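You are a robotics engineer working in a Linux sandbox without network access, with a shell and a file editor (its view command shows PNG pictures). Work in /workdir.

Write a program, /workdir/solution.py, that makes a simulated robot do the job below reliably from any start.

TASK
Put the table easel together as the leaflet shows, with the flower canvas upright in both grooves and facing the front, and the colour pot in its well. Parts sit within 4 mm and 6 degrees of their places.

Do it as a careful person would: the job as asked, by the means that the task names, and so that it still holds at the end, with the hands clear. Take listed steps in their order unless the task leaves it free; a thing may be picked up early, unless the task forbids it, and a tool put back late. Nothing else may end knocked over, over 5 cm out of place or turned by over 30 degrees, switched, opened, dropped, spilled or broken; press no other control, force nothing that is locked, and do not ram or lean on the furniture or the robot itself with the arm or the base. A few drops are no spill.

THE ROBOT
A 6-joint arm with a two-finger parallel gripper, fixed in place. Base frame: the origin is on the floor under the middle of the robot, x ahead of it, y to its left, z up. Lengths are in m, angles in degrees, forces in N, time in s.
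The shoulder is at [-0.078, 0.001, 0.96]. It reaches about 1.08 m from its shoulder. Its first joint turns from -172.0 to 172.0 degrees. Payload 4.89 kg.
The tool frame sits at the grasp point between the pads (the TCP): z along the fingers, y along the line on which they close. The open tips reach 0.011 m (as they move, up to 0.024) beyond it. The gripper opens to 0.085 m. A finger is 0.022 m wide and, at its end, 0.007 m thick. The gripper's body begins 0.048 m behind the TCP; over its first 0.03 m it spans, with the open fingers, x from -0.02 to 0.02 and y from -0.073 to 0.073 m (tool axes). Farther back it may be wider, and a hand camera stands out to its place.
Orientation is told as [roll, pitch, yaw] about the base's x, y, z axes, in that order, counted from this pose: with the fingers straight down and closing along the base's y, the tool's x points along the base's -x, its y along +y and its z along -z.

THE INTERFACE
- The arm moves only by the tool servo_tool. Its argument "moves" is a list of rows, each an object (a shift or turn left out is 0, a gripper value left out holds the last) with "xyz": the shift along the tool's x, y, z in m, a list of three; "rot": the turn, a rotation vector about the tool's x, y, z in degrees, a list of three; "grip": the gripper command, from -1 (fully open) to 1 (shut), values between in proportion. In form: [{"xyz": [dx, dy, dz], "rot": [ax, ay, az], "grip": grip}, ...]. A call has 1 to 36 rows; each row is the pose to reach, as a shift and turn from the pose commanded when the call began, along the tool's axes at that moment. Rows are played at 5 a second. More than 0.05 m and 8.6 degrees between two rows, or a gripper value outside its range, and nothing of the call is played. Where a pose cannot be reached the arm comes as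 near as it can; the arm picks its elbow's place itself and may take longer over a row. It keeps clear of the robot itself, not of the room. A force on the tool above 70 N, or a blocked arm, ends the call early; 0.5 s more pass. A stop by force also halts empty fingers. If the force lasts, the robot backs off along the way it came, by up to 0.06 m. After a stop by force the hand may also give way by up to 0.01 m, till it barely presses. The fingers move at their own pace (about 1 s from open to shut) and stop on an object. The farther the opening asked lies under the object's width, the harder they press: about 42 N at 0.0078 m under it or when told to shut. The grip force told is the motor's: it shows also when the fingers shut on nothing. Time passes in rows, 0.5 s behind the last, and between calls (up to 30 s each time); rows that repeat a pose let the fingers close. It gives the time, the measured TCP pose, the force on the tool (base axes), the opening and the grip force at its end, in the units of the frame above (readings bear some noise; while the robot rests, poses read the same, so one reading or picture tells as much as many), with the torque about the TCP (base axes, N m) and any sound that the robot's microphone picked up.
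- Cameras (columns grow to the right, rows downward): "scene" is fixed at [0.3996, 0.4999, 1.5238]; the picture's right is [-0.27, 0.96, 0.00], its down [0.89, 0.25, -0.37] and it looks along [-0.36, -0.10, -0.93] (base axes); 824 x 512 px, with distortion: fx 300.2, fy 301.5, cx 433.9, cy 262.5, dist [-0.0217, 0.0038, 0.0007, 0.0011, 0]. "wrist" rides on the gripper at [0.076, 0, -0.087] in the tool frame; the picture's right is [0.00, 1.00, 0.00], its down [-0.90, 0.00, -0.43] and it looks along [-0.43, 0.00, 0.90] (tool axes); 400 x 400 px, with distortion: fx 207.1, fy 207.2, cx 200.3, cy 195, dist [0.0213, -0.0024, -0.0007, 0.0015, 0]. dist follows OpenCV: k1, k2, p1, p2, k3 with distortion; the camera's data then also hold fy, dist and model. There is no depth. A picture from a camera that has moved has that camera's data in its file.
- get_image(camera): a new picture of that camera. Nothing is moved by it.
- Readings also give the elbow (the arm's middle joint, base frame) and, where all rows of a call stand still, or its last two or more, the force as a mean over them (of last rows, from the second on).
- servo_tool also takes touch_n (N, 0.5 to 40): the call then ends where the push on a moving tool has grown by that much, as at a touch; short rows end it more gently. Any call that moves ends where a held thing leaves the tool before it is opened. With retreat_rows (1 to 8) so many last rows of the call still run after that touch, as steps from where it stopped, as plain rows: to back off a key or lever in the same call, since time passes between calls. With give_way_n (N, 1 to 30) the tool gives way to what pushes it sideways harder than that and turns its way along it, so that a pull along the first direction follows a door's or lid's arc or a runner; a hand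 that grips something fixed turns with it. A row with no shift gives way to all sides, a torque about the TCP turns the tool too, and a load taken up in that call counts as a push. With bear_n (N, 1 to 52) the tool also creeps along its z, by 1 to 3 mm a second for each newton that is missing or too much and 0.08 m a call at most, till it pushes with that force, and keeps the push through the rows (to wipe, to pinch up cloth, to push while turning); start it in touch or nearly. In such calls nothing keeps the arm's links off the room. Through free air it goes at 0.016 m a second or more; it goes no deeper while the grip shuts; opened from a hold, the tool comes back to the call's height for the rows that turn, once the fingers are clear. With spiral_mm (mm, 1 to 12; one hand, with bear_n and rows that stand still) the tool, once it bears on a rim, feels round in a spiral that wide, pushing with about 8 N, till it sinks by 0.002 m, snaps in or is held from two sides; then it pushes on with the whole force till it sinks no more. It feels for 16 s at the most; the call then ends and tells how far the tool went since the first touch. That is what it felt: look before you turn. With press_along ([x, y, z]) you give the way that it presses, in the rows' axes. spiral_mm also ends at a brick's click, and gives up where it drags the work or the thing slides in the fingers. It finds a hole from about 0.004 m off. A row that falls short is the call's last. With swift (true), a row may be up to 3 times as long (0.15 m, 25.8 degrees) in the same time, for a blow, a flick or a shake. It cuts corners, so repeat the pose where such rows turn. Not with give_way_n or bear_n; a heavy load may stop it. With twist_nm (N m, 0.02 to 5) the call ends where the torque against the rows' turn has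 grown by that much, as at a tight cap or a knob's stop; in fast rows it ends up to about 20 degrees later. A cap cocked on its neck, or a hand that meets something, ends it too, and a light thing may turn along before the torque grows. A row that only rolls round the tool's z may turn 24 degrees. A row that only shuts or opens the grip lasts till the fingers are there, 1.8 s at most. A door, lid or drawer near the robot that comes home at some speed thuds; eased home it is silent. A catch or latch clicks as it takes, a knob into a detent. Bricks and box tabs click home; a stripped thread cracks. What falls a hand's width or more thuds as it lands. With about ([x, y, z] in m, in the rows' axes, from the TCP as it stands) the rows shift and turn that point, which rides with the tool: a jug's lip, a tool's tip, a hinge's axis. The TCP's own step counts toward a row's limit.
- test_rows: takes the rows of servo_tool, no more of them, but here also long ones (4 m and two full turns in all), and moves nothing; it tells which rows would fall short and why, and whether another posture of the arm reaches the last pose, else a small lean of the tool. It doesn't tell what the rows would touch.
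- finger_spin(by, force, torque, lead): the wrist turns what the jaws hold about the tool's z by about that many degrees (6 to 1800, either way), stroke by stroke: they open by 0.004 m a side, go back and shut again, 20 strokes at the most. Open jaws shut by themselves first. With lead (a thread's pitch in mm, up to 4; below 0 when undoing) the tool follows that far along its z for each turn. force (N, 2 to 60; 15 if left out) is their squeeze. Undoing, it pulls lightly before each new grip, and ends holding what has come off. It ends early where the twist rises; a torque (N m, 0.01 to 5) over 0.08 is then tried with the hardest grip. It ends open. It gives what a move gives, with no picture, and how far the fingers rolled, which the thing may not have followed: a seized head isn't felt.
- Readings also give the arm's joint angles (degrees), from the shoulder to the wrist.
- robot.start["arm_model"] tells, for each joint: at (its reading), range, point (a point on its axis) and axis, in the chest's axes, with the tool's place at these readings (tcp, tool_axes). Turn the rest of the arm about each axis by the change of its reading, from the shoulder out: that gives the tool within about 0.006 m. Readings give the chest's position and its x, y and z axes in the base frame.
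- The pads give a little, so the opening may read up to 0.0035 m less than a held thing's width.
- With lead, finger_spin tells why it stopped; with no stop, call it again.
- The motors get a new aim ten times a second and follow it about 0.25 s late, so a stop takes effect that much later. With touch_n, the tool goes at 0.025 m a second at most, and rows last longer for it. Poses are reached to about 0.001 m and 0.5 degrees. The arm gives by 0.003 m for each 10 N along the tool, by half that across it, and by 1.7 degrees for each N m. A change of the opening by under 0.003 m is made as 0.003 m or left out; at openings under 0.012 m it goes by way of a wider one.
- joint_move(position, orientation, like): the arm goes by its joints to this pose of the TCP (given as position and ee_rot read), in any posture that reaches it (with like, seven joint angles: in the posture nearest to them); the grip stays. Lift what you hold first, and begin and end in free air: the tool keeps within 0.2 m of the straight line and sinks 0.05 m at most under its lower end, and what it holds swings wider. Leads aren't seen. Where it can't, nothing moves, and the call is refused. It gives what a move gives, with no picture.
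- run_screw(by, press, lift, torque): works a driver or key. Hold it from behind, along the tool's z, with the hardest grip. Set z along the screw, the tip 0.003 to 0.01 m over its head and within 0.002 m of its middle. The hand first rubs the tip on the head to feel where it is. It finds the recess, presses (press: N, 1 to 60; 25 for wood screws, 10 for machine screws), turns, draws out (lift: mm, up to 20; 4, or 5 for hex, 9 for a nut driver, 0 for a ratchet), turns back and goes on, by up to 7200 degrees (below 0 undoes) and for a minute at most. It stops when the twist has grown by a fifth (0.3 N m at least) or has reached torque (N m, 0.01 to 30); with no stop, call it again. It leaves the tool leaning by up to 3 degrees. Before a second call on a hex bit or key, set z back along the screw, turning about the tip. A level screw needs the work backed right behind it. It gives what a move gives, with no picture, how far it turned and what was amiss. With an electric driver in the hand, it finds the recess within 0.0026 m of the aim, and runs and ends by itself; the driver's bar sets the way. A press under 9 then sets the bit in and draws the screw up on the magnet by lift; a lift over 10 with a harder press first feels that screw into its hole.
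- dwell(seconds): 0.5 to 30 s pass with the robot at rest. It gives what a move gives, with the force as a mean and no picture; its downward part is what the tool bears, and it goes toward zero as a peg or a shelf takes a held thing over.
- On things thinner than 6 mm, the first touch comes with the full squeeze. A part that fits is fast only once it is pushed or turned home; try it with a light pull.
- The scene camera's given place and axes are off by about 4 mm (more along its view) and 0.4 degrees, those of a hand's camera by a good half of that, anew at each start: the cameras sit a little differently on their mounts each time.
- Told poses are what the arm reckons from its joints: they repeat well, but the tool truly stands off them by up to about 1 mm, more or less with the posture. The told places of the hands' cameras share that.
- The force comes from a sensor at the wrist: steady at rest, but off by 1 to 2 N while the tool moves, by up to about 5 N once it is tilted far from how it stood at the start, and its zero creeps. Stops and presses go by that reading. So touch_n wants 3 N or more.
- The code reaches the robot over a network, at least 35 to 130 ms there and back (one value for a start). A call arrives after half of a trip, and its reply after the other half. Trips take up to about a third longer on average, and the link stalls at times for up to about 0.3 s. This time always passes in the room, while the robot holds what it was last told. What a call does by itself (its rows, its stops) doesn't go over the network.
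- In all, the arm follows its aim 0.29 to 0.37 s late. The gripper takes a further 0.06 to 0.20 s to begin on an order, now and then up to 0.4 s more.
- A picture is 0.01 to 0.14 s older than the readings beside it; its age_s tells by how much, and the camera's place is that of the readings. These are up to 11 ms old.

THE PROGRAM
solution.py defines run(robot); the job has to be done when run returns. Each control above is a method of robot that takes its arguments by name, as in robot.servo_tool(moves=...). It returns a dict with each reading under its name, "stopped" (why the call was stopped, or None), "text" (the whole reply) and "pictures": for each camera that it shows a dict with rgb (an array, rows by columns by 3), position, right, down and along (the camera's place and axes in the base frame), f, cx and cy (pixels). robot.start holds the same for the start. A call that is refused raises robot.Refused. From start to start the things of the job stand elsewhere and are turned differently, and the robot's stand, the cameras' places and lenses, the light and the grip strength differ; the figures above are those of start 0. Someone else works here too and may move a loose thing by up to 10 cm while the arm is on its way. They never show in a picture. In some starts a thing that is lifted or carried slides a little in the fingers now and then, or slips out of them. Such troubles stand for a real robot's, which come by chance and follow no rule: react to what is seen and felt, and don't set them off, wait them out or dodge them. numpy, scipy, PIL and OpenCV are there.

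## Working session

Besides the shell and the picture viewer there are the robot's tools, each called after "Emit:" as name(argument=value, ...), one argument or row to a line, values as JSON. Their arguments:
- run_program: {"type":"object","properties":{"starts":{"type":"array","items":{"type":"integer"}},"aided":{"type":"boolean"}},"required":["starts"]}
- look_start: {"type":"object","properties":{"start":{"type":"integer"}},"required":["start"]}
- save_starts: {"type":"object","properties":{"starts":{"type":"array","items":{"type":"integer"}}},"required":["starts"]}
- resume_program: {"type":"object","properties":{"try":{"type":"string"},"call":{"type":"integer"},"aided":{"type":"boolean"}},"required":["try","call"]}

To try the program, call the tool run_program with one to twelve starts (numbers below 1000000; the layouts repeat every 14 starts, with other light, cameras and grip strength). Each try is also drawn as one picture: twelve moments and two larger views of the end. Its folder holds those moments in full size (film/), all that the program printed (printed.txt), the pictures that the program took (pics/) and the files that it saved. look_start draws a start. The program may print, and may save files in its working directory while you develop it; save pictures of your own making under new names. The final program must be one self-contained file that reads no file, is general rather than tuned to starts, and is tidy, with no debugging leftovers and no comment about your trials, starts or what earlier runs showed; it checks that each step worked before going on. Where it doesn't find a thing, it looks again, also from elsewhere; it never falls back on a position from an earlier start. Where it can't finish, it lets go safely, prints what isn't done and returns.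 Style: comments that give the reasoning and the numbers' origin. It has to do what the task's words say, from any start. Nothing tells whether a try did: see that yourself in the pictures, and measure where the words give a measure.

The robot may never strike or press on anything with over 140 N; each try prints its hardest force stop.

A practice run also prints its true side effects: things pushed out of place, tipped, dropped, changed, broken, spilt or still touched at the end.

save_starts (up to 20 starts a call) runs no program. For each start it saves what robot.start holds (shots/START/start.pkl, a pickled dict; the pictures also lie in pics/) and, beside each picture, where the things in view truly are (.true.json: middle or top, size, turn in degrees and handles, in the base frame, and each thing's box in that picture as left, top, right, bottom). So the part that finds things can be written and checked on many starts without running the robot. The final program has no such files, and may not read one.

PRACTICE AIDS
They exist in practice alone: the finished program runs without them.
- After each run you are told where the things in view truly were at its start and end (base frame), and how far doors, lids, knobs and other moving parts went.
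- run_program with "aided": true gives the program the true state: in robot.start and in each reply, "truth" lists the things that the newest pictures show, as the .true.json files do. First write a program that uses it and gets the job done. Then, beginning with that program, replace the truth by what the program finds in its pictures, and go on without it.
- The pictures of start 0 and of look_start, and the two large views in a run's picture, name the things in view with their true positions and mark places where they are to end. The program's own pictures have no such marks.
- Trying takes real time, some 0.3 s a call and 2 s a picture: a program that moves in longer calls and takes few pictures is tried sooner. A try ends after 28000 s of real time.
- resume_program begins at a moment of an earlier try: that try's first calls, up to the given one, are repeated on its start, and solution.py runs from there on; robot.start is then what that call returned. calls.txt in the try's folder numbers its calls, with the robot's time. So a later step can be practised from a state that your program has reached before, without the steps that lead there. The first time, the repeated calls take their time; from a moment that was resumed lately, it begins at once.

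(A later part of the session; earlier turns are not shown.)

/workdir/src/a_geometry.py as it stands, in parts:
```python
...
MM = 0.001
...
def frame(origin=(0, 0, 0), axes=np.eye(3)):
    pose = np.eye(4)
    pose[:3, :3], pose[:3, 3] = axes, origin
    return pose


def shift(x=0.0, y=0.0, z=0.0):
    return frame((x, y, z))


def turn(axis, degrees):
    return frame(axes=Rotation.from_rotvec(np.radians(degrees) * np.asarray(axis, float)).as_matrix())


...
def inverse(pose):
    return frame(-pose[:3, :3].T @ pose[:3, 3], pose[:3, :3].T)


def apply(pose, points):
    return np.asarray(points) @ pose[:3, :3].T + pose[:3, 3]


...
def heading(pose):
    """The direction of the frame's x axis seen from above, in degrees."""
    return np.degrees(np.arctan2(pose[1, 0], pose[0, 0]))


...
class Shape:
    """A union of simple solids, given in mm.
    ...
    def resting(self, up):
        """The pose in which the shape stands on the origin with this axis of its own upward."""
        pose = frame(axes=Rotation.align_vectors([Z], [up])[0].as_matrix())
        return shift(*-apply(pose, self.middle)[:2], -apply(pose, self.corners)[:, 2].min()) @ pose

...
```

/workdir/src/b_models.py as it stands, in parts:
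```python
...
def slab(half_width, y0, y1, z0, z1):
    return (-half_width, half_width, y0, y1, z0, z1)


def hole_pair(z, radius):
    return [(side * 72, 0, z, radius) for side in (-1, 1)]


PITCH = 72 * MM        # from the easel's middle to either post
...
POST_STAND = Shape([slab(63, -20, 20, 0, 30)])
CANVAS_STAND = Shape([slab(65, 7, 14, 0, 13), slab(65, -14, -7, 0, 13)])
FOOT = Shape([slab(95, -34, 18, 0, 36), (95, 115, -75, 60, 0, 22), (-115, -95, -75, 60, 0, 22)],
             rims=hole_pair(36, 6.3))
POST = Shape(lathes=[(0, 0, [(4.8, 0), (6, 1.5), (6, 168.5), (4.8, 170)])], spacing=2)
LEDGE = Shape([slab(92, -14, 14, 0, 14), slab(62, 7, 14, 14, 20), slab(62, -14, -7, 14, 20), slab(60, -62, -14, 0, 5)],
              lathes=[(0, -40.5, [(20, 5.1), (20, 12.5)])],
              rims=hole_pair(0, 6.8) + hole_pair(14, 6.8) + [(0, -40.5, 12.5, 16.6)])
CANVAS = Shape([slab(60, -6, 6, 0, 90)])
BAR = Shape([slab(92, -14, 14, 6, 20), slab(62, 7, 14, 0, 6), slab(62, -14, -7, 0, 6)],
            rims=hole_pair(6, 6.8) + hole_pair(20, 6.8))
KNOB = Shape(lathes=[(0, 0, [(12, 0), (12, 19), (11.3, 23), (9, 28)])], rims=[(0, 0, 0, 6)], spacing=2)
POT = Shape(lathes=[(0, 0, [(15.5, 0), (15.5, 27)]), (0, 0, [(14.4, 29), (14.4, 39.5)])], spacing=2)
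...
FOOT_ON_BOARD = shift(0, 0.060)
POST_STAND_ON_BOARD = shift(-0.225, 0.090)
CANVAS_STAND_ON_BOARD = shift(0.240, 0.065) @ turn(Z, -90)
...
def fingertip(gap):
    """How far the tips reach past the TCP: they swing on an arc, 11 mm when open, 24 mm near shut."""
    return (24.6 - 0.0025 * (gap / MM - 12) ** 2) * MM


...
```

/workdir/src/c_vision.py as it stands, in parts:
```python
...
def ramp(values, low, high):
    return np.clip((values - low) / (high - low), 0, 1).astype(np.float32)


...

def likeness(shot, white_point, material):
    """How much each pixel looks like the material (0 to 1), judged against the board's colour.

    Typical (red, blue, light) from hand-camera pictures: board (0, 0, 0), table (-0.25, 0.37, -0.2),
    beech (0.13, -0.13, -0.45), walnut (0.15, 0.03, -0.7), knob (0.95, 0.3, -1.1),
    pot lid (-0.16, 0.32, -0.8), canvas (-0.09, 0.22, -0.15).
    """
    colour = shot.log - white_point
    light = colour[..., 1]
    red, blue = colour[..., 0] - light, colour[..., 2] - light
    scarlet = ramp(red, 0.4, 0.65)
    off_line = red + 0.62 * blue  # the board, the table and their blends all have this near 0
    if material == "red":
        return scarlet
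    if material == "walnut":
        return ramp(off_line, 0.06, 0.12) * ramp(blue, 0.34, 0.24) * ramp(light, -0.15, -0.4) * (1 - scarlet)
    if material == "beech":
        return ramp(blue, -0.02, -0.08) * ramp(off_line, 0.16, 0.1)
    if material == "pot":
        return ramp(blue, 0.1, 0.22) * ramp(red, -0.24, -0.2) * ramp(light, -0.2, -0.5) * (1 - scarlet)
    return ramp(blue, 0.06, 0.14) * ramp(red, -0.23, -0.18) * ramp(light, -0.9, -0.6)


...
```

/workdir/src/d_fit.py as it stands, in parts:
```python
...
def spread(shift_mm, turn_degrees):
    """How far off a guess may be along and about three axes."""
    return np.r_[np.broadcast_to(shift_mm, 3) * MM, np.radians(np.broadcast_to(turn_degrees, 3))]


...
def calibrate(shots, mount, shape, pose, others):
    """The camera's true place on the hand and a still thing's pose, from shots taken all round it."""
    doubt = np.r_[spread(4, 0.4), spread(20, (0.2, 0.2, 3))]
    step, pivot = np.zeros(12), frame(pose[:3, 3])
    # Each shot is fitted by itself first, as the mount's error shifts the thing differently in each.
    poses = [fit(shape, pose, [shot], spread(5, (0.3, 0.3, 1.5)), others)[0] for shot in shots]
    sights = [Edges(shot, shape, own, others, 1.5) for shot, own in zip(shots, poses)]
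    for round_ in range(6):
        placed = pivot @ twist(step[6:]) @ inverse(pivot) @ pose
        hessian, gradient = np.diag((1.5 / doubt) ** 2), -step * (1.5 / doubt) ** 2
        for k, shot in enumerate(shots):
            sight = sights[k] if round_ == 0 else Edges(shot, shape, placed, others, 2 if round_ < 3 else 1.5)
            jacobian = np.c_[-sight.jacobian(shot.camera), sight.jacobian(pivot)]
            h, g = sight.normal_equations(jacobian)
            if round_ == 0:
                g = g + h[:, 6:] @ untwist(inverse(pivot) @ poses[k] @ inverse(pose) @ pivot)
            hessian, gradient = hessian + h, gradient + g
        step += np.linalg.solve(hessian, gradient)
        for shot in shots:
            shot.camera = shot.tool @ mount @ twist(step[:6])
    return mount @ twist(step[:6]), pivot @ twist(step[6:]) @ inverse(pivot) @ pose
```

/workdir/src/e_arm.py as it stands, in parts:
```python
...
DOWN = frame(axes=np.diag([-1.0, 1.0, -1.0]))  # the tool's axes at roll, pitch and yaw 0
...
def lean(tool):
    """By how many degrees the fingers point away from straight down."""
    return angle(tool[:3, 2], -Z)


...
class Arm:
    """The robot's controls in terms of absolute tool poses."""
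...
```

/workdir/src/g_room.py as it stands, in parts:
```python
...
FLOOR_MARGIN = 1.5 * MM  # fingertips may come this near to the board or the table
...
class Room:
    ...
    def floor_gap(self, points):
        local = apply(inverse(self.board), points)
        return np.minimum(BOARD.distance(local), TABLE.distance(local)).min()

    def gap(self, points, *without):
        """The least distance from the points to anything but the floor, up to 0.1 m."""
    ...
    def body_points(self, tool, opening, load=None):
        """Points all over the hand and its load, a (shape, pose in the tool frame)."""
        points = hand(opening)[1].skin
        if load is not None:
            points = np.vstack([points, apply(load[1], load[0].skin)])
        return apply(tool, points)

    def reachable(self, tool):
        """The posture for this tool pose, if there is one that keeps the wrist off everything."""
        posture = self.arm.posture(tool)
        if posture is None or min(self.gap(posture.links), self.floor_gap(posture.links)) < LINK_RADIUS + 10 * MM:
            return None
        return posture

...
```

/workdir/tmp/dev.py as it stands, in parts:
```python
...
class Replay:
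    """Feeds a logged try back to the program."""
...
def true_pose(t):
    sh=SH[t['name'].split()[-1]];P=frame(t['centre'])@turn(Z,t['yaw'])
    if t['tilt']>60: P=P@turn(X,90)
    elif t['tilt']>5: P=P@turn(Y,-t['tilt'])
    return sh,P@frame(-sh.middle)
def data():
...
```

```bash
cd /workdir && python3 - <<'E'
s=open('src/b_models.py').read()
s=s.replace("""FOOT = Shape([slab(95, -34, 18, 0, 36), (95, 115, -75, 60, 0, 22), (-115, -95, -75, 60, 0, 22)],
             rims=hole_pair(36, 6.3))""","""FOOT = Shape([slab(95, -34, 18, 0, 36), (95, 114.3, -74.3, 59.3, 0, 22), (-114.3, -95, -74.3, 59.3, 0, 22)],
             rims=hole_pair(36, 6.2))""")
open('src/b_models.py','w').write(s)
s=open('src/d_fit.py').read()
s=s.replace("spread(20, (0.2, 0.2, 3))","spread(20, (0.05, 0.05, 3))")
open('src/d_fit.py','w').write(s)
s=open('src/c_vision.py').read()
s=s.replace('''def likeness(shot, white_point, material):''','''def likeness(shot, white_point, material):''')
open('src/c_vision.py','w').write(s)
E
cat > src/f_parts.py <<'E'


# ----------------------------------------------------------------------------
# The loose parts: how each is held and where it goes
# ----------------------------------------------------------------------------

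Grasp = collections.namedtuple("Grasp", "cost tool width")  # tool: the tool's pose in the part's frame


def pinches(width, spots, tilts, depths, flips=(0,), closing=0):
    """Grasps from the part's top that close along its y axis, turned by `closing` about its z.

    The hand tilts about the closing line, and its tips reach a depth (mm) past a spot (mm).
    The first spot, depth and flip are the best ones.
    """
    return sorted((Grasp(0.7 * ((i + 1) // 2) + 0.8 * j + 0.3 * k,
                         frame(np.array(spot) * MM) @ turn(Z, closing) @ turn(Y, tilt) @ turn(Z, flip) @ DOWN
                         @ shift(z=depth * MM - fingertip(width * MM)), width * MM)
                   for (i, spot), tilt, (j, depth), (k, flip)
                   in itertools.product(enumerate(spots), tilts, enumerate(depths), enumerate(flips))),
                  key=lambda grasp: grasp.cost)


@dataclasses.dataclass(eq=False)
class Part:
    name: str
    shape: Shape
    material: str
    rests: list      # which of its axes may point up while it lies loose
    spins: int       # how many turns about its z look alike; 24 stands for a round part
    grasps: list
    height: float    # of its seat above the foot's underside
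    entry: float     # how far above the seat it first meets its holes, groove or well
    pose: np.ndarray = None
    side: int = 0    # -1 or 1 for the left or the right post and its knob
    seated: bool = False

    @property
    def middle(self):
        return apply(self.pose, self.shape.middle)


def make_kit():
    """The loose parts in the leaflet's order."""
    leans, any_tilt = range(-45, 46, 15), range(-120, 121, 15)

    def post(side):
        return Part("post", POST, "beech", [X], 24, pinches(12, [(0, 0, 148)], any_tilt, (16, 8, 3, -2, -5)),
                    6 * MM, 30 * MM, side=side)

    def knob(side):
        spots = [(0, 0, 10), (5, 0, 10), (-5, 0, 10)]
        return Part("knob", KNOB, "red", [Z, X], 24, pinches(24, spots, any_tilt, (6, 3, 0)),
                    162 * MM, 14 * MM, side=side)

    # The ledge is pinched by its well: held by its rails, the camera would come down on a post.
    ledge = Part("ledge", LEDGE, "walnut", [Z], 1, pinches(40, [(0, -40.5, 9)], [0], [3], (0, 180), closing=-90),
                 36 * MM, 140 * MM)
    spots = [(x, 0, 74) for x in (0, 20, -20, 40, -40)]
    canvas = Part("canvas", CANVAS, "canvas", [Z], 1, pinches(12, spots, leans, (14, 6), (0, 180)), 50 * MM, 6 * MM)
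    spots = [(x, 0, 12) for x in (0, 20, -20, 40, -40)]
    bar = Part("clamp bar", BAR, "walnut", [Z], 2, pinches(28, spots, leans, (9, 6, 3)), 134 * MM, 36 * MM)
    pot = Part("colour pot", POT, "pot", [Z, X], 24, pinches(31, [(0, 0, 20)], any_tilt, (6, 3, 0)),
               41 * MM, 7.5 * MM)
    return [post(1), post(-1), ledge, canvas, bar, knob(1), knob(-1), pot]
E
sed -i '1s/.*/import collections\nimport dataclasses/' src/a_geometry.py
cat > src/h_plan.py <<'E'


# ----------------------------------------------------------------------------
# Choosing grasps
# ----------------------------------------------------------------------------

MAX_LEAN = 50        # degrees; further over, the hand's body comes too near the table
STANDOFF = 55 * MM   # the fingers come in and leave along their own axis for this far

Hold = collections.namedtuple("Hold", "cost grasp tool opening")
Transfer = collections.namedtuple("Transfer", "cost take put")


class Planner:
    def __init__(self, room):
        self.room = room

    def leeway(self, part, tool, grasp, opening, rise):
        """The hand's least clearance while it comes in open, and while it carries the part `rise` upward."""
        room, least = self.room, np.inf
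        stations = [(tool @ shift(z=-back), opening) for back in np.linspace(0, STANDOFF, 4)]
        stations += [(shift(z=up) @ tool, grasp.width) for up in np.linspace(0, rise, 2 + int(rise / 0.03))]
        for station, width in stations:
            points = room.body_points(station, width)
            if room.floor_gap(points) < FLOOR_MARGIN or not room.reachable(station):
                return 0.0
            least = min(least, room.gap(points, part))
            if least < 1 * MM:
                break
        return least

    def hold(self, part, grasp, pose, rise, spare, limit=np.inf):
        """The best way to have the hand in this grasp with the part at this pose, or None.

        `spare` lists by how much the fingers might open beyond the part's width, the most first.
        """
        options = []
        for spin in np.arange(part.spins) * 360 / part.spins:
            tool = pose @ turn(Z, spin) @ grasp.tool
            posture = lean(tool) < MAX_LEAN and abs(tool[2, 1]) < 0.1 and self.room.arm.posture(tool)
            if posture:
                # Upright is best, with the wrist's roll near its middle and the elbow far from straight.
                cost = (lean(tool) / 25) ** 2 + (posture.roll / 150) ** 2 + 2 * ramp(posture.elbow, 35, 14)
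                options += [(cost + 0.7 * k, tool, grasp.width + extra) for k, extra in enumerate(spare)]
        best = None
        for cost, tool, opening in sorted(options, key=lambda option: option[0]):
            if cost >= limit:
                break
            leeway = self.leeway(part, tool, grasp, opening, rise)
            cost += 5 * ramp(leeway, 7 * MM, 1 * MM)
            if leeway >= 1 * MM and cost < limit:
                best, limit = Hold(cost, grasp, tool, opening), cost
        return best

    def take(self, part, grasp, pose, limit=np.inf):
        return self.hold(part, grasp, pose, 40 * MM, (26 * MM, 12 * MM), limit)

    def put(self, part, grasp, pose, rise, limit=np.inf):
        return self.hold(part, grasp, pose, rise + 15 * MM, (14 * MM, 8 * MM), limit)

    def transfer(self, part, start, goal, rise, grasps=None, limit=np.inf):
        """The best single grasp that takes the part from the start to the goal, or None."""
        best = None

        def least_cost(grasp):
            return grasp.cost + (lean(goal @ grasp.tool) / 25) ** 2

        for grasp in sorted(part.grasps if grasps is None else grasps, key=least_cost):
            take = least_cost(grasp) < limit and self.take(part, grasp, start, limit - least_cost(grasp))
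            put = take and self.put(part, grasp, goal, rise, limit - grasp.cost - take.cost)
            if put:
                limit = grasp.cost + take.cost + put.cost
                best = Transfer(limit, take, put)
        return best

    def free_places(self, part):
        """For each free spot in the board's front half, the part's possible resting poses there."""
        room = self.room
        spots = [shift(x, y) for x in np.arange(-0.25, 0.26, 0.05) for y in (-0.05, -0.09, -0.01)]
        for spot in sorted(spots, key=lambda spot: np.hypot(*((room.board @ spot)[:2, 3] - part.middle[:2] * 0.8))):
            poses = []
            for up in part.rests if part.shape is not POST else [X]:
                yaws = [0] if up is Z and part.spins > 2 else range(0, 360, 30)
                poses += [room.board @ spot @ turn(Z, yaw) @ part.shape.resting(up) for yaw in yaws]
            yield [pose for pose in poses if room.gap(apply(pose, part.shape.skin), part) > 25 * MM
                   and (np.abs(apply(inverse(room.board) @ pose, part.shape.corners)[:, :2]) < (0.32, 0.14)).all()]

    def stopover(self, part, start, goal):
        """Where to set the part down so that a second grasp gets it to the goal, as (pose, first transfer)."""
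        firsts = [grasp for grasp in part.grasps if self.take(part, grasp, start)]
        seconds = [grasp for grasp in part.grasps if lean(goal @ grasp.tool) < MAX_LEAN]
        for poses in self.free_places(part) if firsts else ():
            best, limit = None, np.inf
            for pose in poses:
                first = self.transfer(part, start, pose, 0, firsts, limit)
                second = first and self.transfer(part, pose, goal, part.entry, seconds, limit - first.cost)
                if second:
                    best, limit = (pose, first), first.cost + second.cost
            if best:
                return best
        return None
E
cat > tmp/t9.py <<'E'
exec(open('tmp/dev.py').read())
np.set_printoptions(precision=1)
D=data()
for run,(S,T,B) in D.items():
    room=Room(Arm(Replay(run)));room.board=B;foot=B@FOOT_ON_BOARD;room.holders={FOOT:foot,POST_STAND:B@POST_STAND_ON_BOARD,CANVAS_STAND:B@CANVAS_STAND_ON_BOARD}
    room.parts=make_kit();TT=list(T);pl=Planner(room)
    for p in room.parts:
        t=[t for t in TT if t['name'].split()[-1]==p.name.split()[-1]][0];TT.remove(t);p.pose=true_pose(t)[1]
        if t['tilt']>60:
            sg=1 if (p.pose[:3,2]@(t['centre']-B[:3,3]))>0 else -1
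            p.pose=frame(t['centre'])@turn(Z,heading(frame(axes=np.c_[sg*p.pose[:3,2],Y,Z]))+180)@frame(axes=KNOB.resting(X)[:3,:3])@frame(-KNOB.middle)
        elif t['tilt']>5: p.pose=frame(t['centre'])@turn(Z,t['yaw'])@frame(-p.shape.middle)
    line=run[4:]
    def goal(p): return foot@shift(p.side*PITCH,-.0405*(p.shape is POT),p.height)
    def d(tr): return 'c%.1f l%d/%d o%d'%(tr.cost,lean(tr.take.tool),lean(tr.put.tool),(tr.take.opening-tr.take.grasp.width)*1000)
    for p in [k for k in room.parts if k.shape is KNOB and k.pose[2,2]<.5]+room.parts:
        t0=time.time();tr=pl.transfer(p,p.pose,goal(p),p.entry);early=not room.parts[0].seated and p.shape is KNOB
        line+=' | '+p.name[-4:]+' '
        if not tr:
            so=pl.stopover(p,p.pose,goal(p))
            if so: p.pose=so[0];line+='VIA%s %s '%(np.round(apply(inverse(B),p.middle)[:2]*1000),d(so[1]));tr=pl.transfer(p,p.pose,goal(p),p.entry)
        line+=(d(tr) if tr else 'NONE')+(' %.0fs'%(time.time()-t0) if time.time()-t0>1.5 else '')
        if not early: p.pose=goal(p);p.seated=True
    print(line)
E
python3 tmp/t9.py
```

```text
start0 | post c0.0 l0/0 o26 | post c0.0 l0/0 o26 | edge c1.3 l0/0 o26 | nvas VIA[100. -90.] c4.2 l29/29 o26 c0.2 l0/0 o26 2s |  bar c0.2 l0/0 o26 | knob c0.8 l0/0 o26 | knob c1.6 l0/0 o26 2s |  pot c1.8 l14/14 o26 2s
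start15 | post c0.0 l0/0 o26 | post c0.0 l0/0 o26 | edge c1.5 l0/0 o26 | nvas c0.7 l0/0 o26 |  bar c0.1 l0/0 o26 | knob c0.8 l0/0 o26 | knob c2.4 l14/14 o26 2s |  pot c1.9 l14/14 o26
start16 | knob VIA[-200.  -10.] c7.4 l0/0 o26 c7.3 l44/45 o26 3s | post c0.0 l0/0 o26 | post c0.0 l0/0 o26 | edge c1.3 l0/0 o26 | nvas c1.5 l14/14 o26 |  bar NONE | knob c0.8 l0/0 o26 | knob c8.1 l44/45 o26 |  pot c1.8 l14/14 o26
start17 | post c0.0 l0/0 o26 | post c0.0 l0/0 o26 | edge c1.7 l0/0 o26 | nvas c2.0 l14/14 o26 |  bar c1.1 l0/0 o26 | knob c0.9 l0/0 o26 | knob c0.8 l0/0 o26 |  pot c1.8 l14/14 o26
start18 | post c0.0 l0/0 o26 | post c0.0 l0/0 o26 | edge c1.4 l0/0 o26 | nvas c2.4 l14/14 o26 |  bar c0.2 l0/0 o26 | knob c0.8 l0/0 o26 | knob c0.8 l0/0 o26 |  pot c1.9 l14/14 o26
start47 | post c0.0 l0/0 o26 | post c0.0 l0/0 o26 | edge c1.8 l0/0 o26 | nvas c0.7 l0/0 o26 |  bar c0.3 l0/0 o26 | knob c0.8 l0/0 o26 | knob c0.9 l0/0 o26 |  pot c1.9 l14/14 o26
start20 | knob c7.5 l44/45 o26 | post c0.0 l0/0 o26 | post c0.0 l0/0 o26 | edge c1.6 l0/0 o26 | nvas c0.7 l0/0 o26 |  bar c0.1 l0/0 o26 | knob c8.3 l44/45 o26 | knob c0.8 l0/0 o26 |  pot c1.9 l14/14 o26
start21 | post c0.0 l0/0 o26 | post c0.0 l0/0 o26 | edge c1.4 l0/0 o26 | nvas c0.7 l0/0 o26 |  bar c0.1 l0/0 o26 | knob c0.8 l0/0 o26 | knob c1.6 l0/0 o26 2s |  pot c1.9 l14/14 o26 2s
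start22 | knob VIA[-200.  -10.] c2.2 l15/15 o26 c7.2 l44/45 o26 5s | post c0.0 l0/0 o26 | post c0.0 l0/0 o26 | edge c1.8 l0/0 o26 | nvas c1.4 l14/14 o26 |  bar c0.3 l0/0 o26 | knob c0.9 l0/0 o26 | knob c8.0 l44/45 o26 |  pot c1.9 l14/14 o26
start23 | knob VIA[-200.  -10.] c2.8 l15/15 o26 c7.2 l44/45 o26 5s | post c0.0 l0/0 o26 | post c0.0 l0/0 o26 | edge c1.4 l0/0 o26 | nvas VIA[-100.  -50.] c4.9 l29/29 o26 c0.1 l0/0 o26 2s |  bar c0.1 l0/0 o26 | knob c0.8 l0/0 o26 | knob VIA[-250.  -90.] c0.8 l0/0 o26 c8.1 l44/45 o26 12s |  pot c1.9 l14/14 o26
start24 | post c0.0 l0/0 o26 | post c0.0 l0/0 o26 | edge c1.3 l0/0 o26 | nvas VIA[100. -50.] c4.2 l14/14 o26 c0.1 l0/0 o26 2s |  bar c1.5 l0/0 o26 | knob c0.8 l0/0 o26 | knob c0.8 l0/0 o26 |  pot c1.8 l14/14 o26
start25 | post c0.0 l0/0 o26 | post c0.0 l0/0 o26 | edge c1.4 l0/0 o26 | nvas c2.4 l14/14 o26 |  bar c0.6 l0/0 o26 | knob c0.9 l0/0 o26 | knob c0.9 l0/0 o26 |  pot c1.9 l14/14 o26
start26 | post c0.0 l0/0 o26 | post c0.0 l0/0 o26 | edge c1.4 l0/0 o26 | nvas c1.4 l14/14 o26 |  bar c0.1 l0/0 o26 | knob c1.5 l0/0 o26 2s | knob c3.8 l14/14 o26 3s |  pot c1.8 l14/14 o26
```

```bash
cd /workdir && ls src tmp runs && cat build.py && cat src/a_geometry.py src/b_models.py
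```

```text
runs:
002_start1
003_start6
004_start9
005_start2
006_start7
007_start7
010_start0
011_start15
011_start16
011_start17
011_start18
011_start20
011_start21
011_start22
011_start23
011_start24
011_start25
011_start26
011_start47

src:
a_geometry.py
b_models.py
c_vision.py
d_fit.py
e_arm.py
f_parts.py
g_room.py
h_find.py
h_plan.py
j_job.py

tmp:
a.png
b.png
c9.npy
cal.py
dev.py
dims.py
h.py
hook.py
k.py
k2.py
lib0.py
lib1.py
m.py
meas.py
meas2.py
mont.py
mounts.pkl
sc0.png
sc12.png
sc4.png
sc8.png
t1.py
t2.py
t3.py
t4.py
t5.py
t6.py
t7.py
t8.py
t9.py
tri.py
wr.png
import glob,sys
s=''.join(open(f).read() for f in sorted(glob.glob('/workdir/src/*.py')))
if 'dev' in sys.argv: s+=open('/workdir/tmp/hook.py').read()
compile(s,'solution.py','exec')
open('/workdir/solution.py','w').write(s); print(len(s.split('\n')),'lines')
import collections
import dataclasses
import functools
import itertools

import cv2
import numpy as np
from scipy import ndimage
from scipy.spatial.transform import Rotation

MM = 0.001
X, Y, Z = np.eye(3)


class Trouble(Exception):
    """A step did not work out; the caller may look again and retry."""


# ----------------------------------------------------------------------------
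# Rigid frames, as 4 x 4 matrices
# ----------------------------------------------------------------------------

def frame(origin=(0, 0, 0), axes=np.eye(3)):
    pose = np.eye(4)
    pose[:3, :3], pose[:3, 3] = axes, origin
    return pose


def shift(x=0.0, y=0.0, z=0.0):
    return frame((x, y, z))


def turn(axis, degrees):
    return frame(axes=Rotation.from_rotvec(np.radians(degrees) * np.asarray(axis, float)).as_matrix())


def twist(six):
    """A shift (m) and a rotation vector (rad) as a frame."""
    return frame(six[:3], Rotation.from_rotvec(six[3:]).as_matrix())


def untwist(pose):
    return np.r_[pose[:3, 3], Rotation.from_matrix(pose[:3, :3]).as_rotvec()]


def inverse(pose):
    return frame(-pose[:3, :3].T @ pose[:3, 3], pose[:3, :3].T)


def apply(pose, points):
    return np.asarray(points) @ pose[:3, :3].T + pose[:3, 3]


def unit(vectors):
    return vectors / np.maximum(np.linalg.norm(vectors, axis=-1, keepdims=True), 1e-12)


def heading(pose):
    """The direction of the frame's x axis seen from above, in degrees."""
    return np.degrees(np.arctan2(pose[1, 0], pose[0, 0]))


def angle(a, b):
    return np.degrees(np.arccos(np.clip(unit(a) @ unit(b), -1, 1)))


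def apart(a, b):
    return np.linalg.norm(a[:3, 3] - b[:3, 3])


def upended(pose, direction):
    """The frame swung the short way, about its origin, till its z points along direction."""
    swing = Rotation.align_vectors([direction], [pose[:3, 2]])[0]
    return frame(pose[:3, 3], swing.as_matrix() @ pose[:3, :3])


# ----------------------------------------------------------------------------
# Solid models, which serve both to find things in pictures and to keep clear of them
# ----------------------------------------------------------------------------

class Shape:
    """A union of simple solids, given in mm.

    boxes:  (x0, x1, y0, y1, z0, z1)
    lathes: (x, y, outline), convex bodies turned about z; outline lists (radius, z) upward
    rims:   (x, y, z, radius), the mouths of holes
    """

    def __init__(self, boxes=(), lathes=(), rims=(), spacing=3.0):
        self.boxes = np.array(boxes, float).reshape(-1, 3, 2) * MM
        self.lathes = [(np.array([x, y, 0.0]) * MM, np.array(outline, float) * MM) for x, y, outline in lathes]
        self.rims = np.array(rims, float).reshape(-1, 4) * MM
        self.spacing = spacing * MM
        self.sharp = self._sharp_edges()
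        self.hulls = [np.array(list(itertools.product(*box))) for box in self.boxes]
        self.hulls += [np.vstack([self._ring(centre + z * Z, r, 16)[0] for r, z in outline])
                       for centre, outline in self.lathes]
        self.corners = np.vstack(self.hulls)
        self.middle = (self.corners.min(0) + self.corners.max(0)) / 2
        self.radius = np.linalg.norm(self.corners - self.middle, axis=1).max()

    def skin(self):
        """Points all over the surface, 7 mm apart at most."""
        def marks(low, high):
            return np.linspace(low, high, int(np.ceil((high - low) / (7 * MM))) + 1)

        found = []
        for box in self.boxes:
            grid = np.stack(np.meshgrid(*(marks(*span) for span in box)), -1).reshape(-1, 3)
            found.append(grid[np.isclose(grid[:, :, None], box).any((1, 2))])
        for centre, outline in self.lathes:
            radius = outline[:, 0].max()
            found += [self._ring(centre + z * Z, radius, max(12, int(radius / MM)))[0]
                      for z in marks(outline[0, 1], outline[-1, 1])]
        points = np.vstack(found)
        return points[self.distance(points) > -0.1 * MM]

    def core(self):
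        """Points well inside the shape: wherever they are seen from, the picture has the shape's colour."""
        points = np.random.default_rng(0).uniform(self.corners.min(0), self.corners.max(0), (4000, 3))
        return points[self.distance(points) < -2 * MM][:200]

    def resting(self, up):
        """The pose in which the shape stands on the origin with this axis of its own upward."""
        pose = frame(axes=Rotation.align_vectors([Z], [up])[0].as_matrix())
        return shift(*-apply(pose, self.middle)[:2], -apply(pose, self.corners)[:, 2].min()) @ pose

    def _ring(self, centre, radius, count=None):
        count = count or max(24, int(2 * np.pi * radius / self.spacing))
        phi = np.arange(count) * 2 * np.pi / count
        outward = np.c_[np.cos(phi), np.sin(phi), 0 * phi]
        return centre + radius * outward, np.cross(Z, outward)

    def _sharp_edges(self):
        """Points and tangents along the rims and along those box edges that are no flat seams."""
        found = [np.zeros((2, 0, 3))] + [self._ring(rim[:3], rim[3]) for rim in self.rims]
        for box, k in itertools.product(self.boxes, range(3)):
            i, j = (k + 1) % 3, (k + 2) % 3
            count = max(1, round((box[k, 1] - box[k, 0]) / self.spacing))
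            for a, b in itertools.product(box[i], box[j]):
                points = np.zeros((count, 3))
                points[:, i], points[:, j] = a, b
                points[:, k] = box[k, 0] + (np.arange(count) + 0.5) / count * (box[k, 1] - box[k, 0])
                # At a true edge one or three of the four quadrants round it are solid.
                solid = sum(self.distance(points + 0.1 * MM * (u * np.eye(3)[i] + v * np.eye(3)[j])) < 0
                            for u in (-1, 1) for v in (-1, 1))
                points = points[solid % 2 == 1]
                found.append((points, np.tile(np.eye(3)[k], (len(points), 1))))
        return [np.vstack(column) for column in zip(*found)]

    def _turned_edges(self, centre, outline, eye):
        """Where a lathe turns away from the eye, and its sharp circles that face the eye."""
        profile = np.vstack([[0, outline[0, 1]], outline, [0, outline[-1, 1]]])
        normals = unit(np.diff(profile, axis=0) @ [[0, -1], [1, 0]])
        eye = eye - centre
        for k, (r, z) in enumerate(outline):
            points, tangents = self._ring(z * Z, r)
            radial = np.cross(tangents, Z) @ eye - r
            below, above = (n[0] * radial + n[1] * (eye[2] - z) > 0 for n in normals[k:k + 2])
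            keep = below | above if normals[k] @ normals[k + 1] < 0.6 else below ^ above
            yield centre + points[keep], tangents[keep]
        for (r0, z0), (r1, z1), n in zip(outline, outline[1:], normals[1:]):
            cosine = (r0 - n[1] * (eye[2] - z0) / max(n[0], 1e-6)) / max(np.hypot(*eye[:2]), 1e-6)
            if abs(cosine) < 1:
                for phi in np.arctan2(eye[1], eye[0]) + np.arccos(cosine) * np.array([-1, 1]):
                    outward = np.array([np.cos(phi), np.sin(phi), 0])
                    start, run = r0 * outward + z0 * Z, (r1 - r0) * outward + (z1 - z0) * Z
                    count = max(1, round(np.linalg.norm(run) / self.spacing))
                    yield (centre + start + np.outer((np.arange(count) + 0.5) / count, run),
                           np.tile(unit(run), (count, 1)))

    def edges(self, eye):
        """Points and tangents of the edges that show from the eye (all in the shape's frame)."""
        points, tangents = self.sharp
        facing = self.distance(points + 0.5 * MM * unit(eye - points)) > -0.01 * MM
        found = [(points[facing], tangents[facing])]
        for centre, outline in self.lathes:
            found += self._turned_edges(centre, outline, eye)
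        points, tangents = (np.vstack(column) for column in zip(*found))
        seen = ~self.hides(points, eye, boxes_only=True)
        return points[seen], tangents[seen]

    def hides(self, points, eye, margin=-0.05 * MM, boxes_only=False):
        """Which of the points lie behind this shape, grown by the margin, as seen from the eye."""
        def blocks(box, points):
            rays = eye - points + 1e-12
            a, b = (box[:, 0] - margin - points) / rays, (box[:, 1] + margin - points) / rays
            enter, leave = np.minimum(a, b).max(1), np.maximum(a, b).min(1)
            return (enter < leave) & (leave > 0) & (enter < 1)

        hidden = blocks(np.c_[self.corners.min(0), self.corners.max(0)], points)
        hulls, doubtful = self.hulls[:len(self.boxes) if boxes_only else None], points[hidden]
        hidden[hidden] = np.any([blocks(np.c_[hull.min(0), hull.max(0)], doubtful) for hull in hulls], axis=0)
        return hidden

    def distance(self, points):
        """From each point to the shape, negative inside; lathes count as their enclosing cylinders."""
        nearest = np.full(points.shape[:-1], np.inf)
        gaps = [np.maximum(box[:, 0] - points, points - box[:, 1]) for box in self.boxes]
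        for centre, outline in self.lathes:
            radial = np.linalg.norm((points - centre)[..., :2], axis=-1) - outline[:, 0].max()
            axial = np.maximum(outline[0, 1] - points[..., 2], points[..., 2] - outline[-1, 1])
            gaps.append(np.stack([radial, axial], -1))
        for gap in gaps:
            nearest = np.minimum(nearest, np.linalg.norm(np.maximum(gap, 0), axis=-1) + np.minimum(gap.max(-1), 0))
        return nearest


# ----------------------------------------------------------------------------
# The kit. Sizes were measured with the hand camera. Each part has its origin at its
# underside; x runs to the right as seen from the easel's front, y to the back, z up.
# ----------------------------------------------------------------------------

def slab(half_width, y0, y1, z0, z1):
    return (-half_width, half_width, y0, y1, z0, z1)


def hole_pair(z, radius):
    return [(side * 72, 0, z, radius) for side in (-1, 1)]


PITCH = 72 * MM        # from the easel's middle to either post
POST_LENGTH = 170 * MM
SOCKET_DEPTH = 30 * MM
KNOB_DEPTH = 14 * MM   # how far a post enters its knob
WELL = np.array([0, -40.5, 5]) * MM  # the well's floor, on the ledge

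BOARD = Shape([slab(330, -150, 150, -9, 0)], spacing=8)  # its origin is on its top face
POST_STAND = Shape([slab(63, -20, 20, 0, 30)])
CANVAS_STAND = Shape([slab(65, 7, 14, 0, 13), slab(65, -14, -7, 0, 13)])
FOOT = Shape([slab(95, -34, 18, 0, 36), (95, 114.3, -74.3, 59.3, 0, 22), (-114.3, -95, -74.3, 59.3, 0, 22)],
             rims=hole_pair(36, 6.2))
POST = Shape(lathes=[(0, 0, [(4.8, 0), (6, 1.5), (6, 168.5), (4.8, 170)])], spacing=2)
LEDGE = Shape([slab(92, -14, 14, 0, 14), slab(62, 7, 14, 14, 20), slab(62, -14, -7, 14, 20), slab(60, -62, -14, 0, 5)],
              lathes=[(0, -40.5, [(20, 5.1), (20, 12.5)])],
              rims=hole_pair(0, 6.8) + hole_pair(14, 6.8) + [(0, -40.5, 12.5, 16.6)])
CANVAS = Shape([slab(60, -6, 6, 0, 90)])
BAR = Shape([slab(92, -14, 14, 6, 20), slab(62, 7, 14, 0, 6), slab(62, -14, -7, 0, 6)],
            rims=hole_pair(6, 6.8) + hole_pair(20, 6.8))
KNOB = Shape(lathes=[(0, 0, [(12, 0), (12, 19), (11.3, 23), (9, 28)])], rims=[(0, 0, 0, 6)], spacing=2)
POT = Shape(lathes=[(0, 0, [(15.5, 0), (15.5, 27)]), (0, 0, [(14.4, 29), (14.4, 39.5)])], spacing=2)

# The table round the board, and space to keep out of behind it: the tub, the leaning leaflet, the wall.
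TABLE = Shape([slab(900, -190, 500, -60, -9)], spacing=500)
BACKGROUND = Shape([(-220, 120, 212, 480, -9, 110), (125, 600, 170, 480, -9, 60), (125, 600, 192, 480, 60, 150),
                    (125, 600, 224, 480, 150, 280), slab(900, 480, 600, -9, 900)], spacing=500)

# Where the kit's holders sit on the work board. These only tell where to look first.
FOOT_ON_BOARD = shift(0, 0.060)
POST_STAND_ON_BOARD = shift(-0.225, 0.090)
CANVAS_STAND_ON_BOARD = shift(0.240, 0.065) @ turn(Z, -90)
USUAL_BOARD_HEIGHT = 0.749  # a 0.74 m table and the 9 mm board; the true height is measured


def fingertip(gap):
    """How far the tips reach past the TCP: they swing on an arc, 11 mm when open, 24 mm near shut."""
    return (24.6 - 0.0025 * (gap / MM - 12) ** 2) * MM


@functools.cache
def _hand(gap):
    inner, tip = gap / 2, fingertip(gap * MM) / MM
    side = [(-11, 11, inner, inner + 7.5, tip - 14, tip),
            (-11, 11, inner, inner + 13, tip - 38, tip - 14),
            (-20, 20, inner + 2, inner + 26, tip - 58, tip - 38),
            (-20, 20, inner * 0.7, 62 + gap * 0.14, -85, tip - 58)]
    fingers = side + [(x0, x1, -y1, -y0, z0, z1) for x0, x1, y0, y1, z0, z1 in side]
    palm = [(-20, 20, -35, 35, -85, -52)]
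    body = [(0, 0, [(38, -200), (38, -78)])]
    rear = [(-55, -33, -18, 18, -125, -85), (38, 70, -5, 5, -125, -100), (62, 100, -15, 15, -118, -80)]
    return Shape(fingers + palm, spacing=50), Shape(fingers + palm + rear, body, spacing=50)


def hand(gap):
    """The hand in the tool frame at this opening: the part that the camera sees, and all of it."""
    return _hand(round(gap / MM))
```

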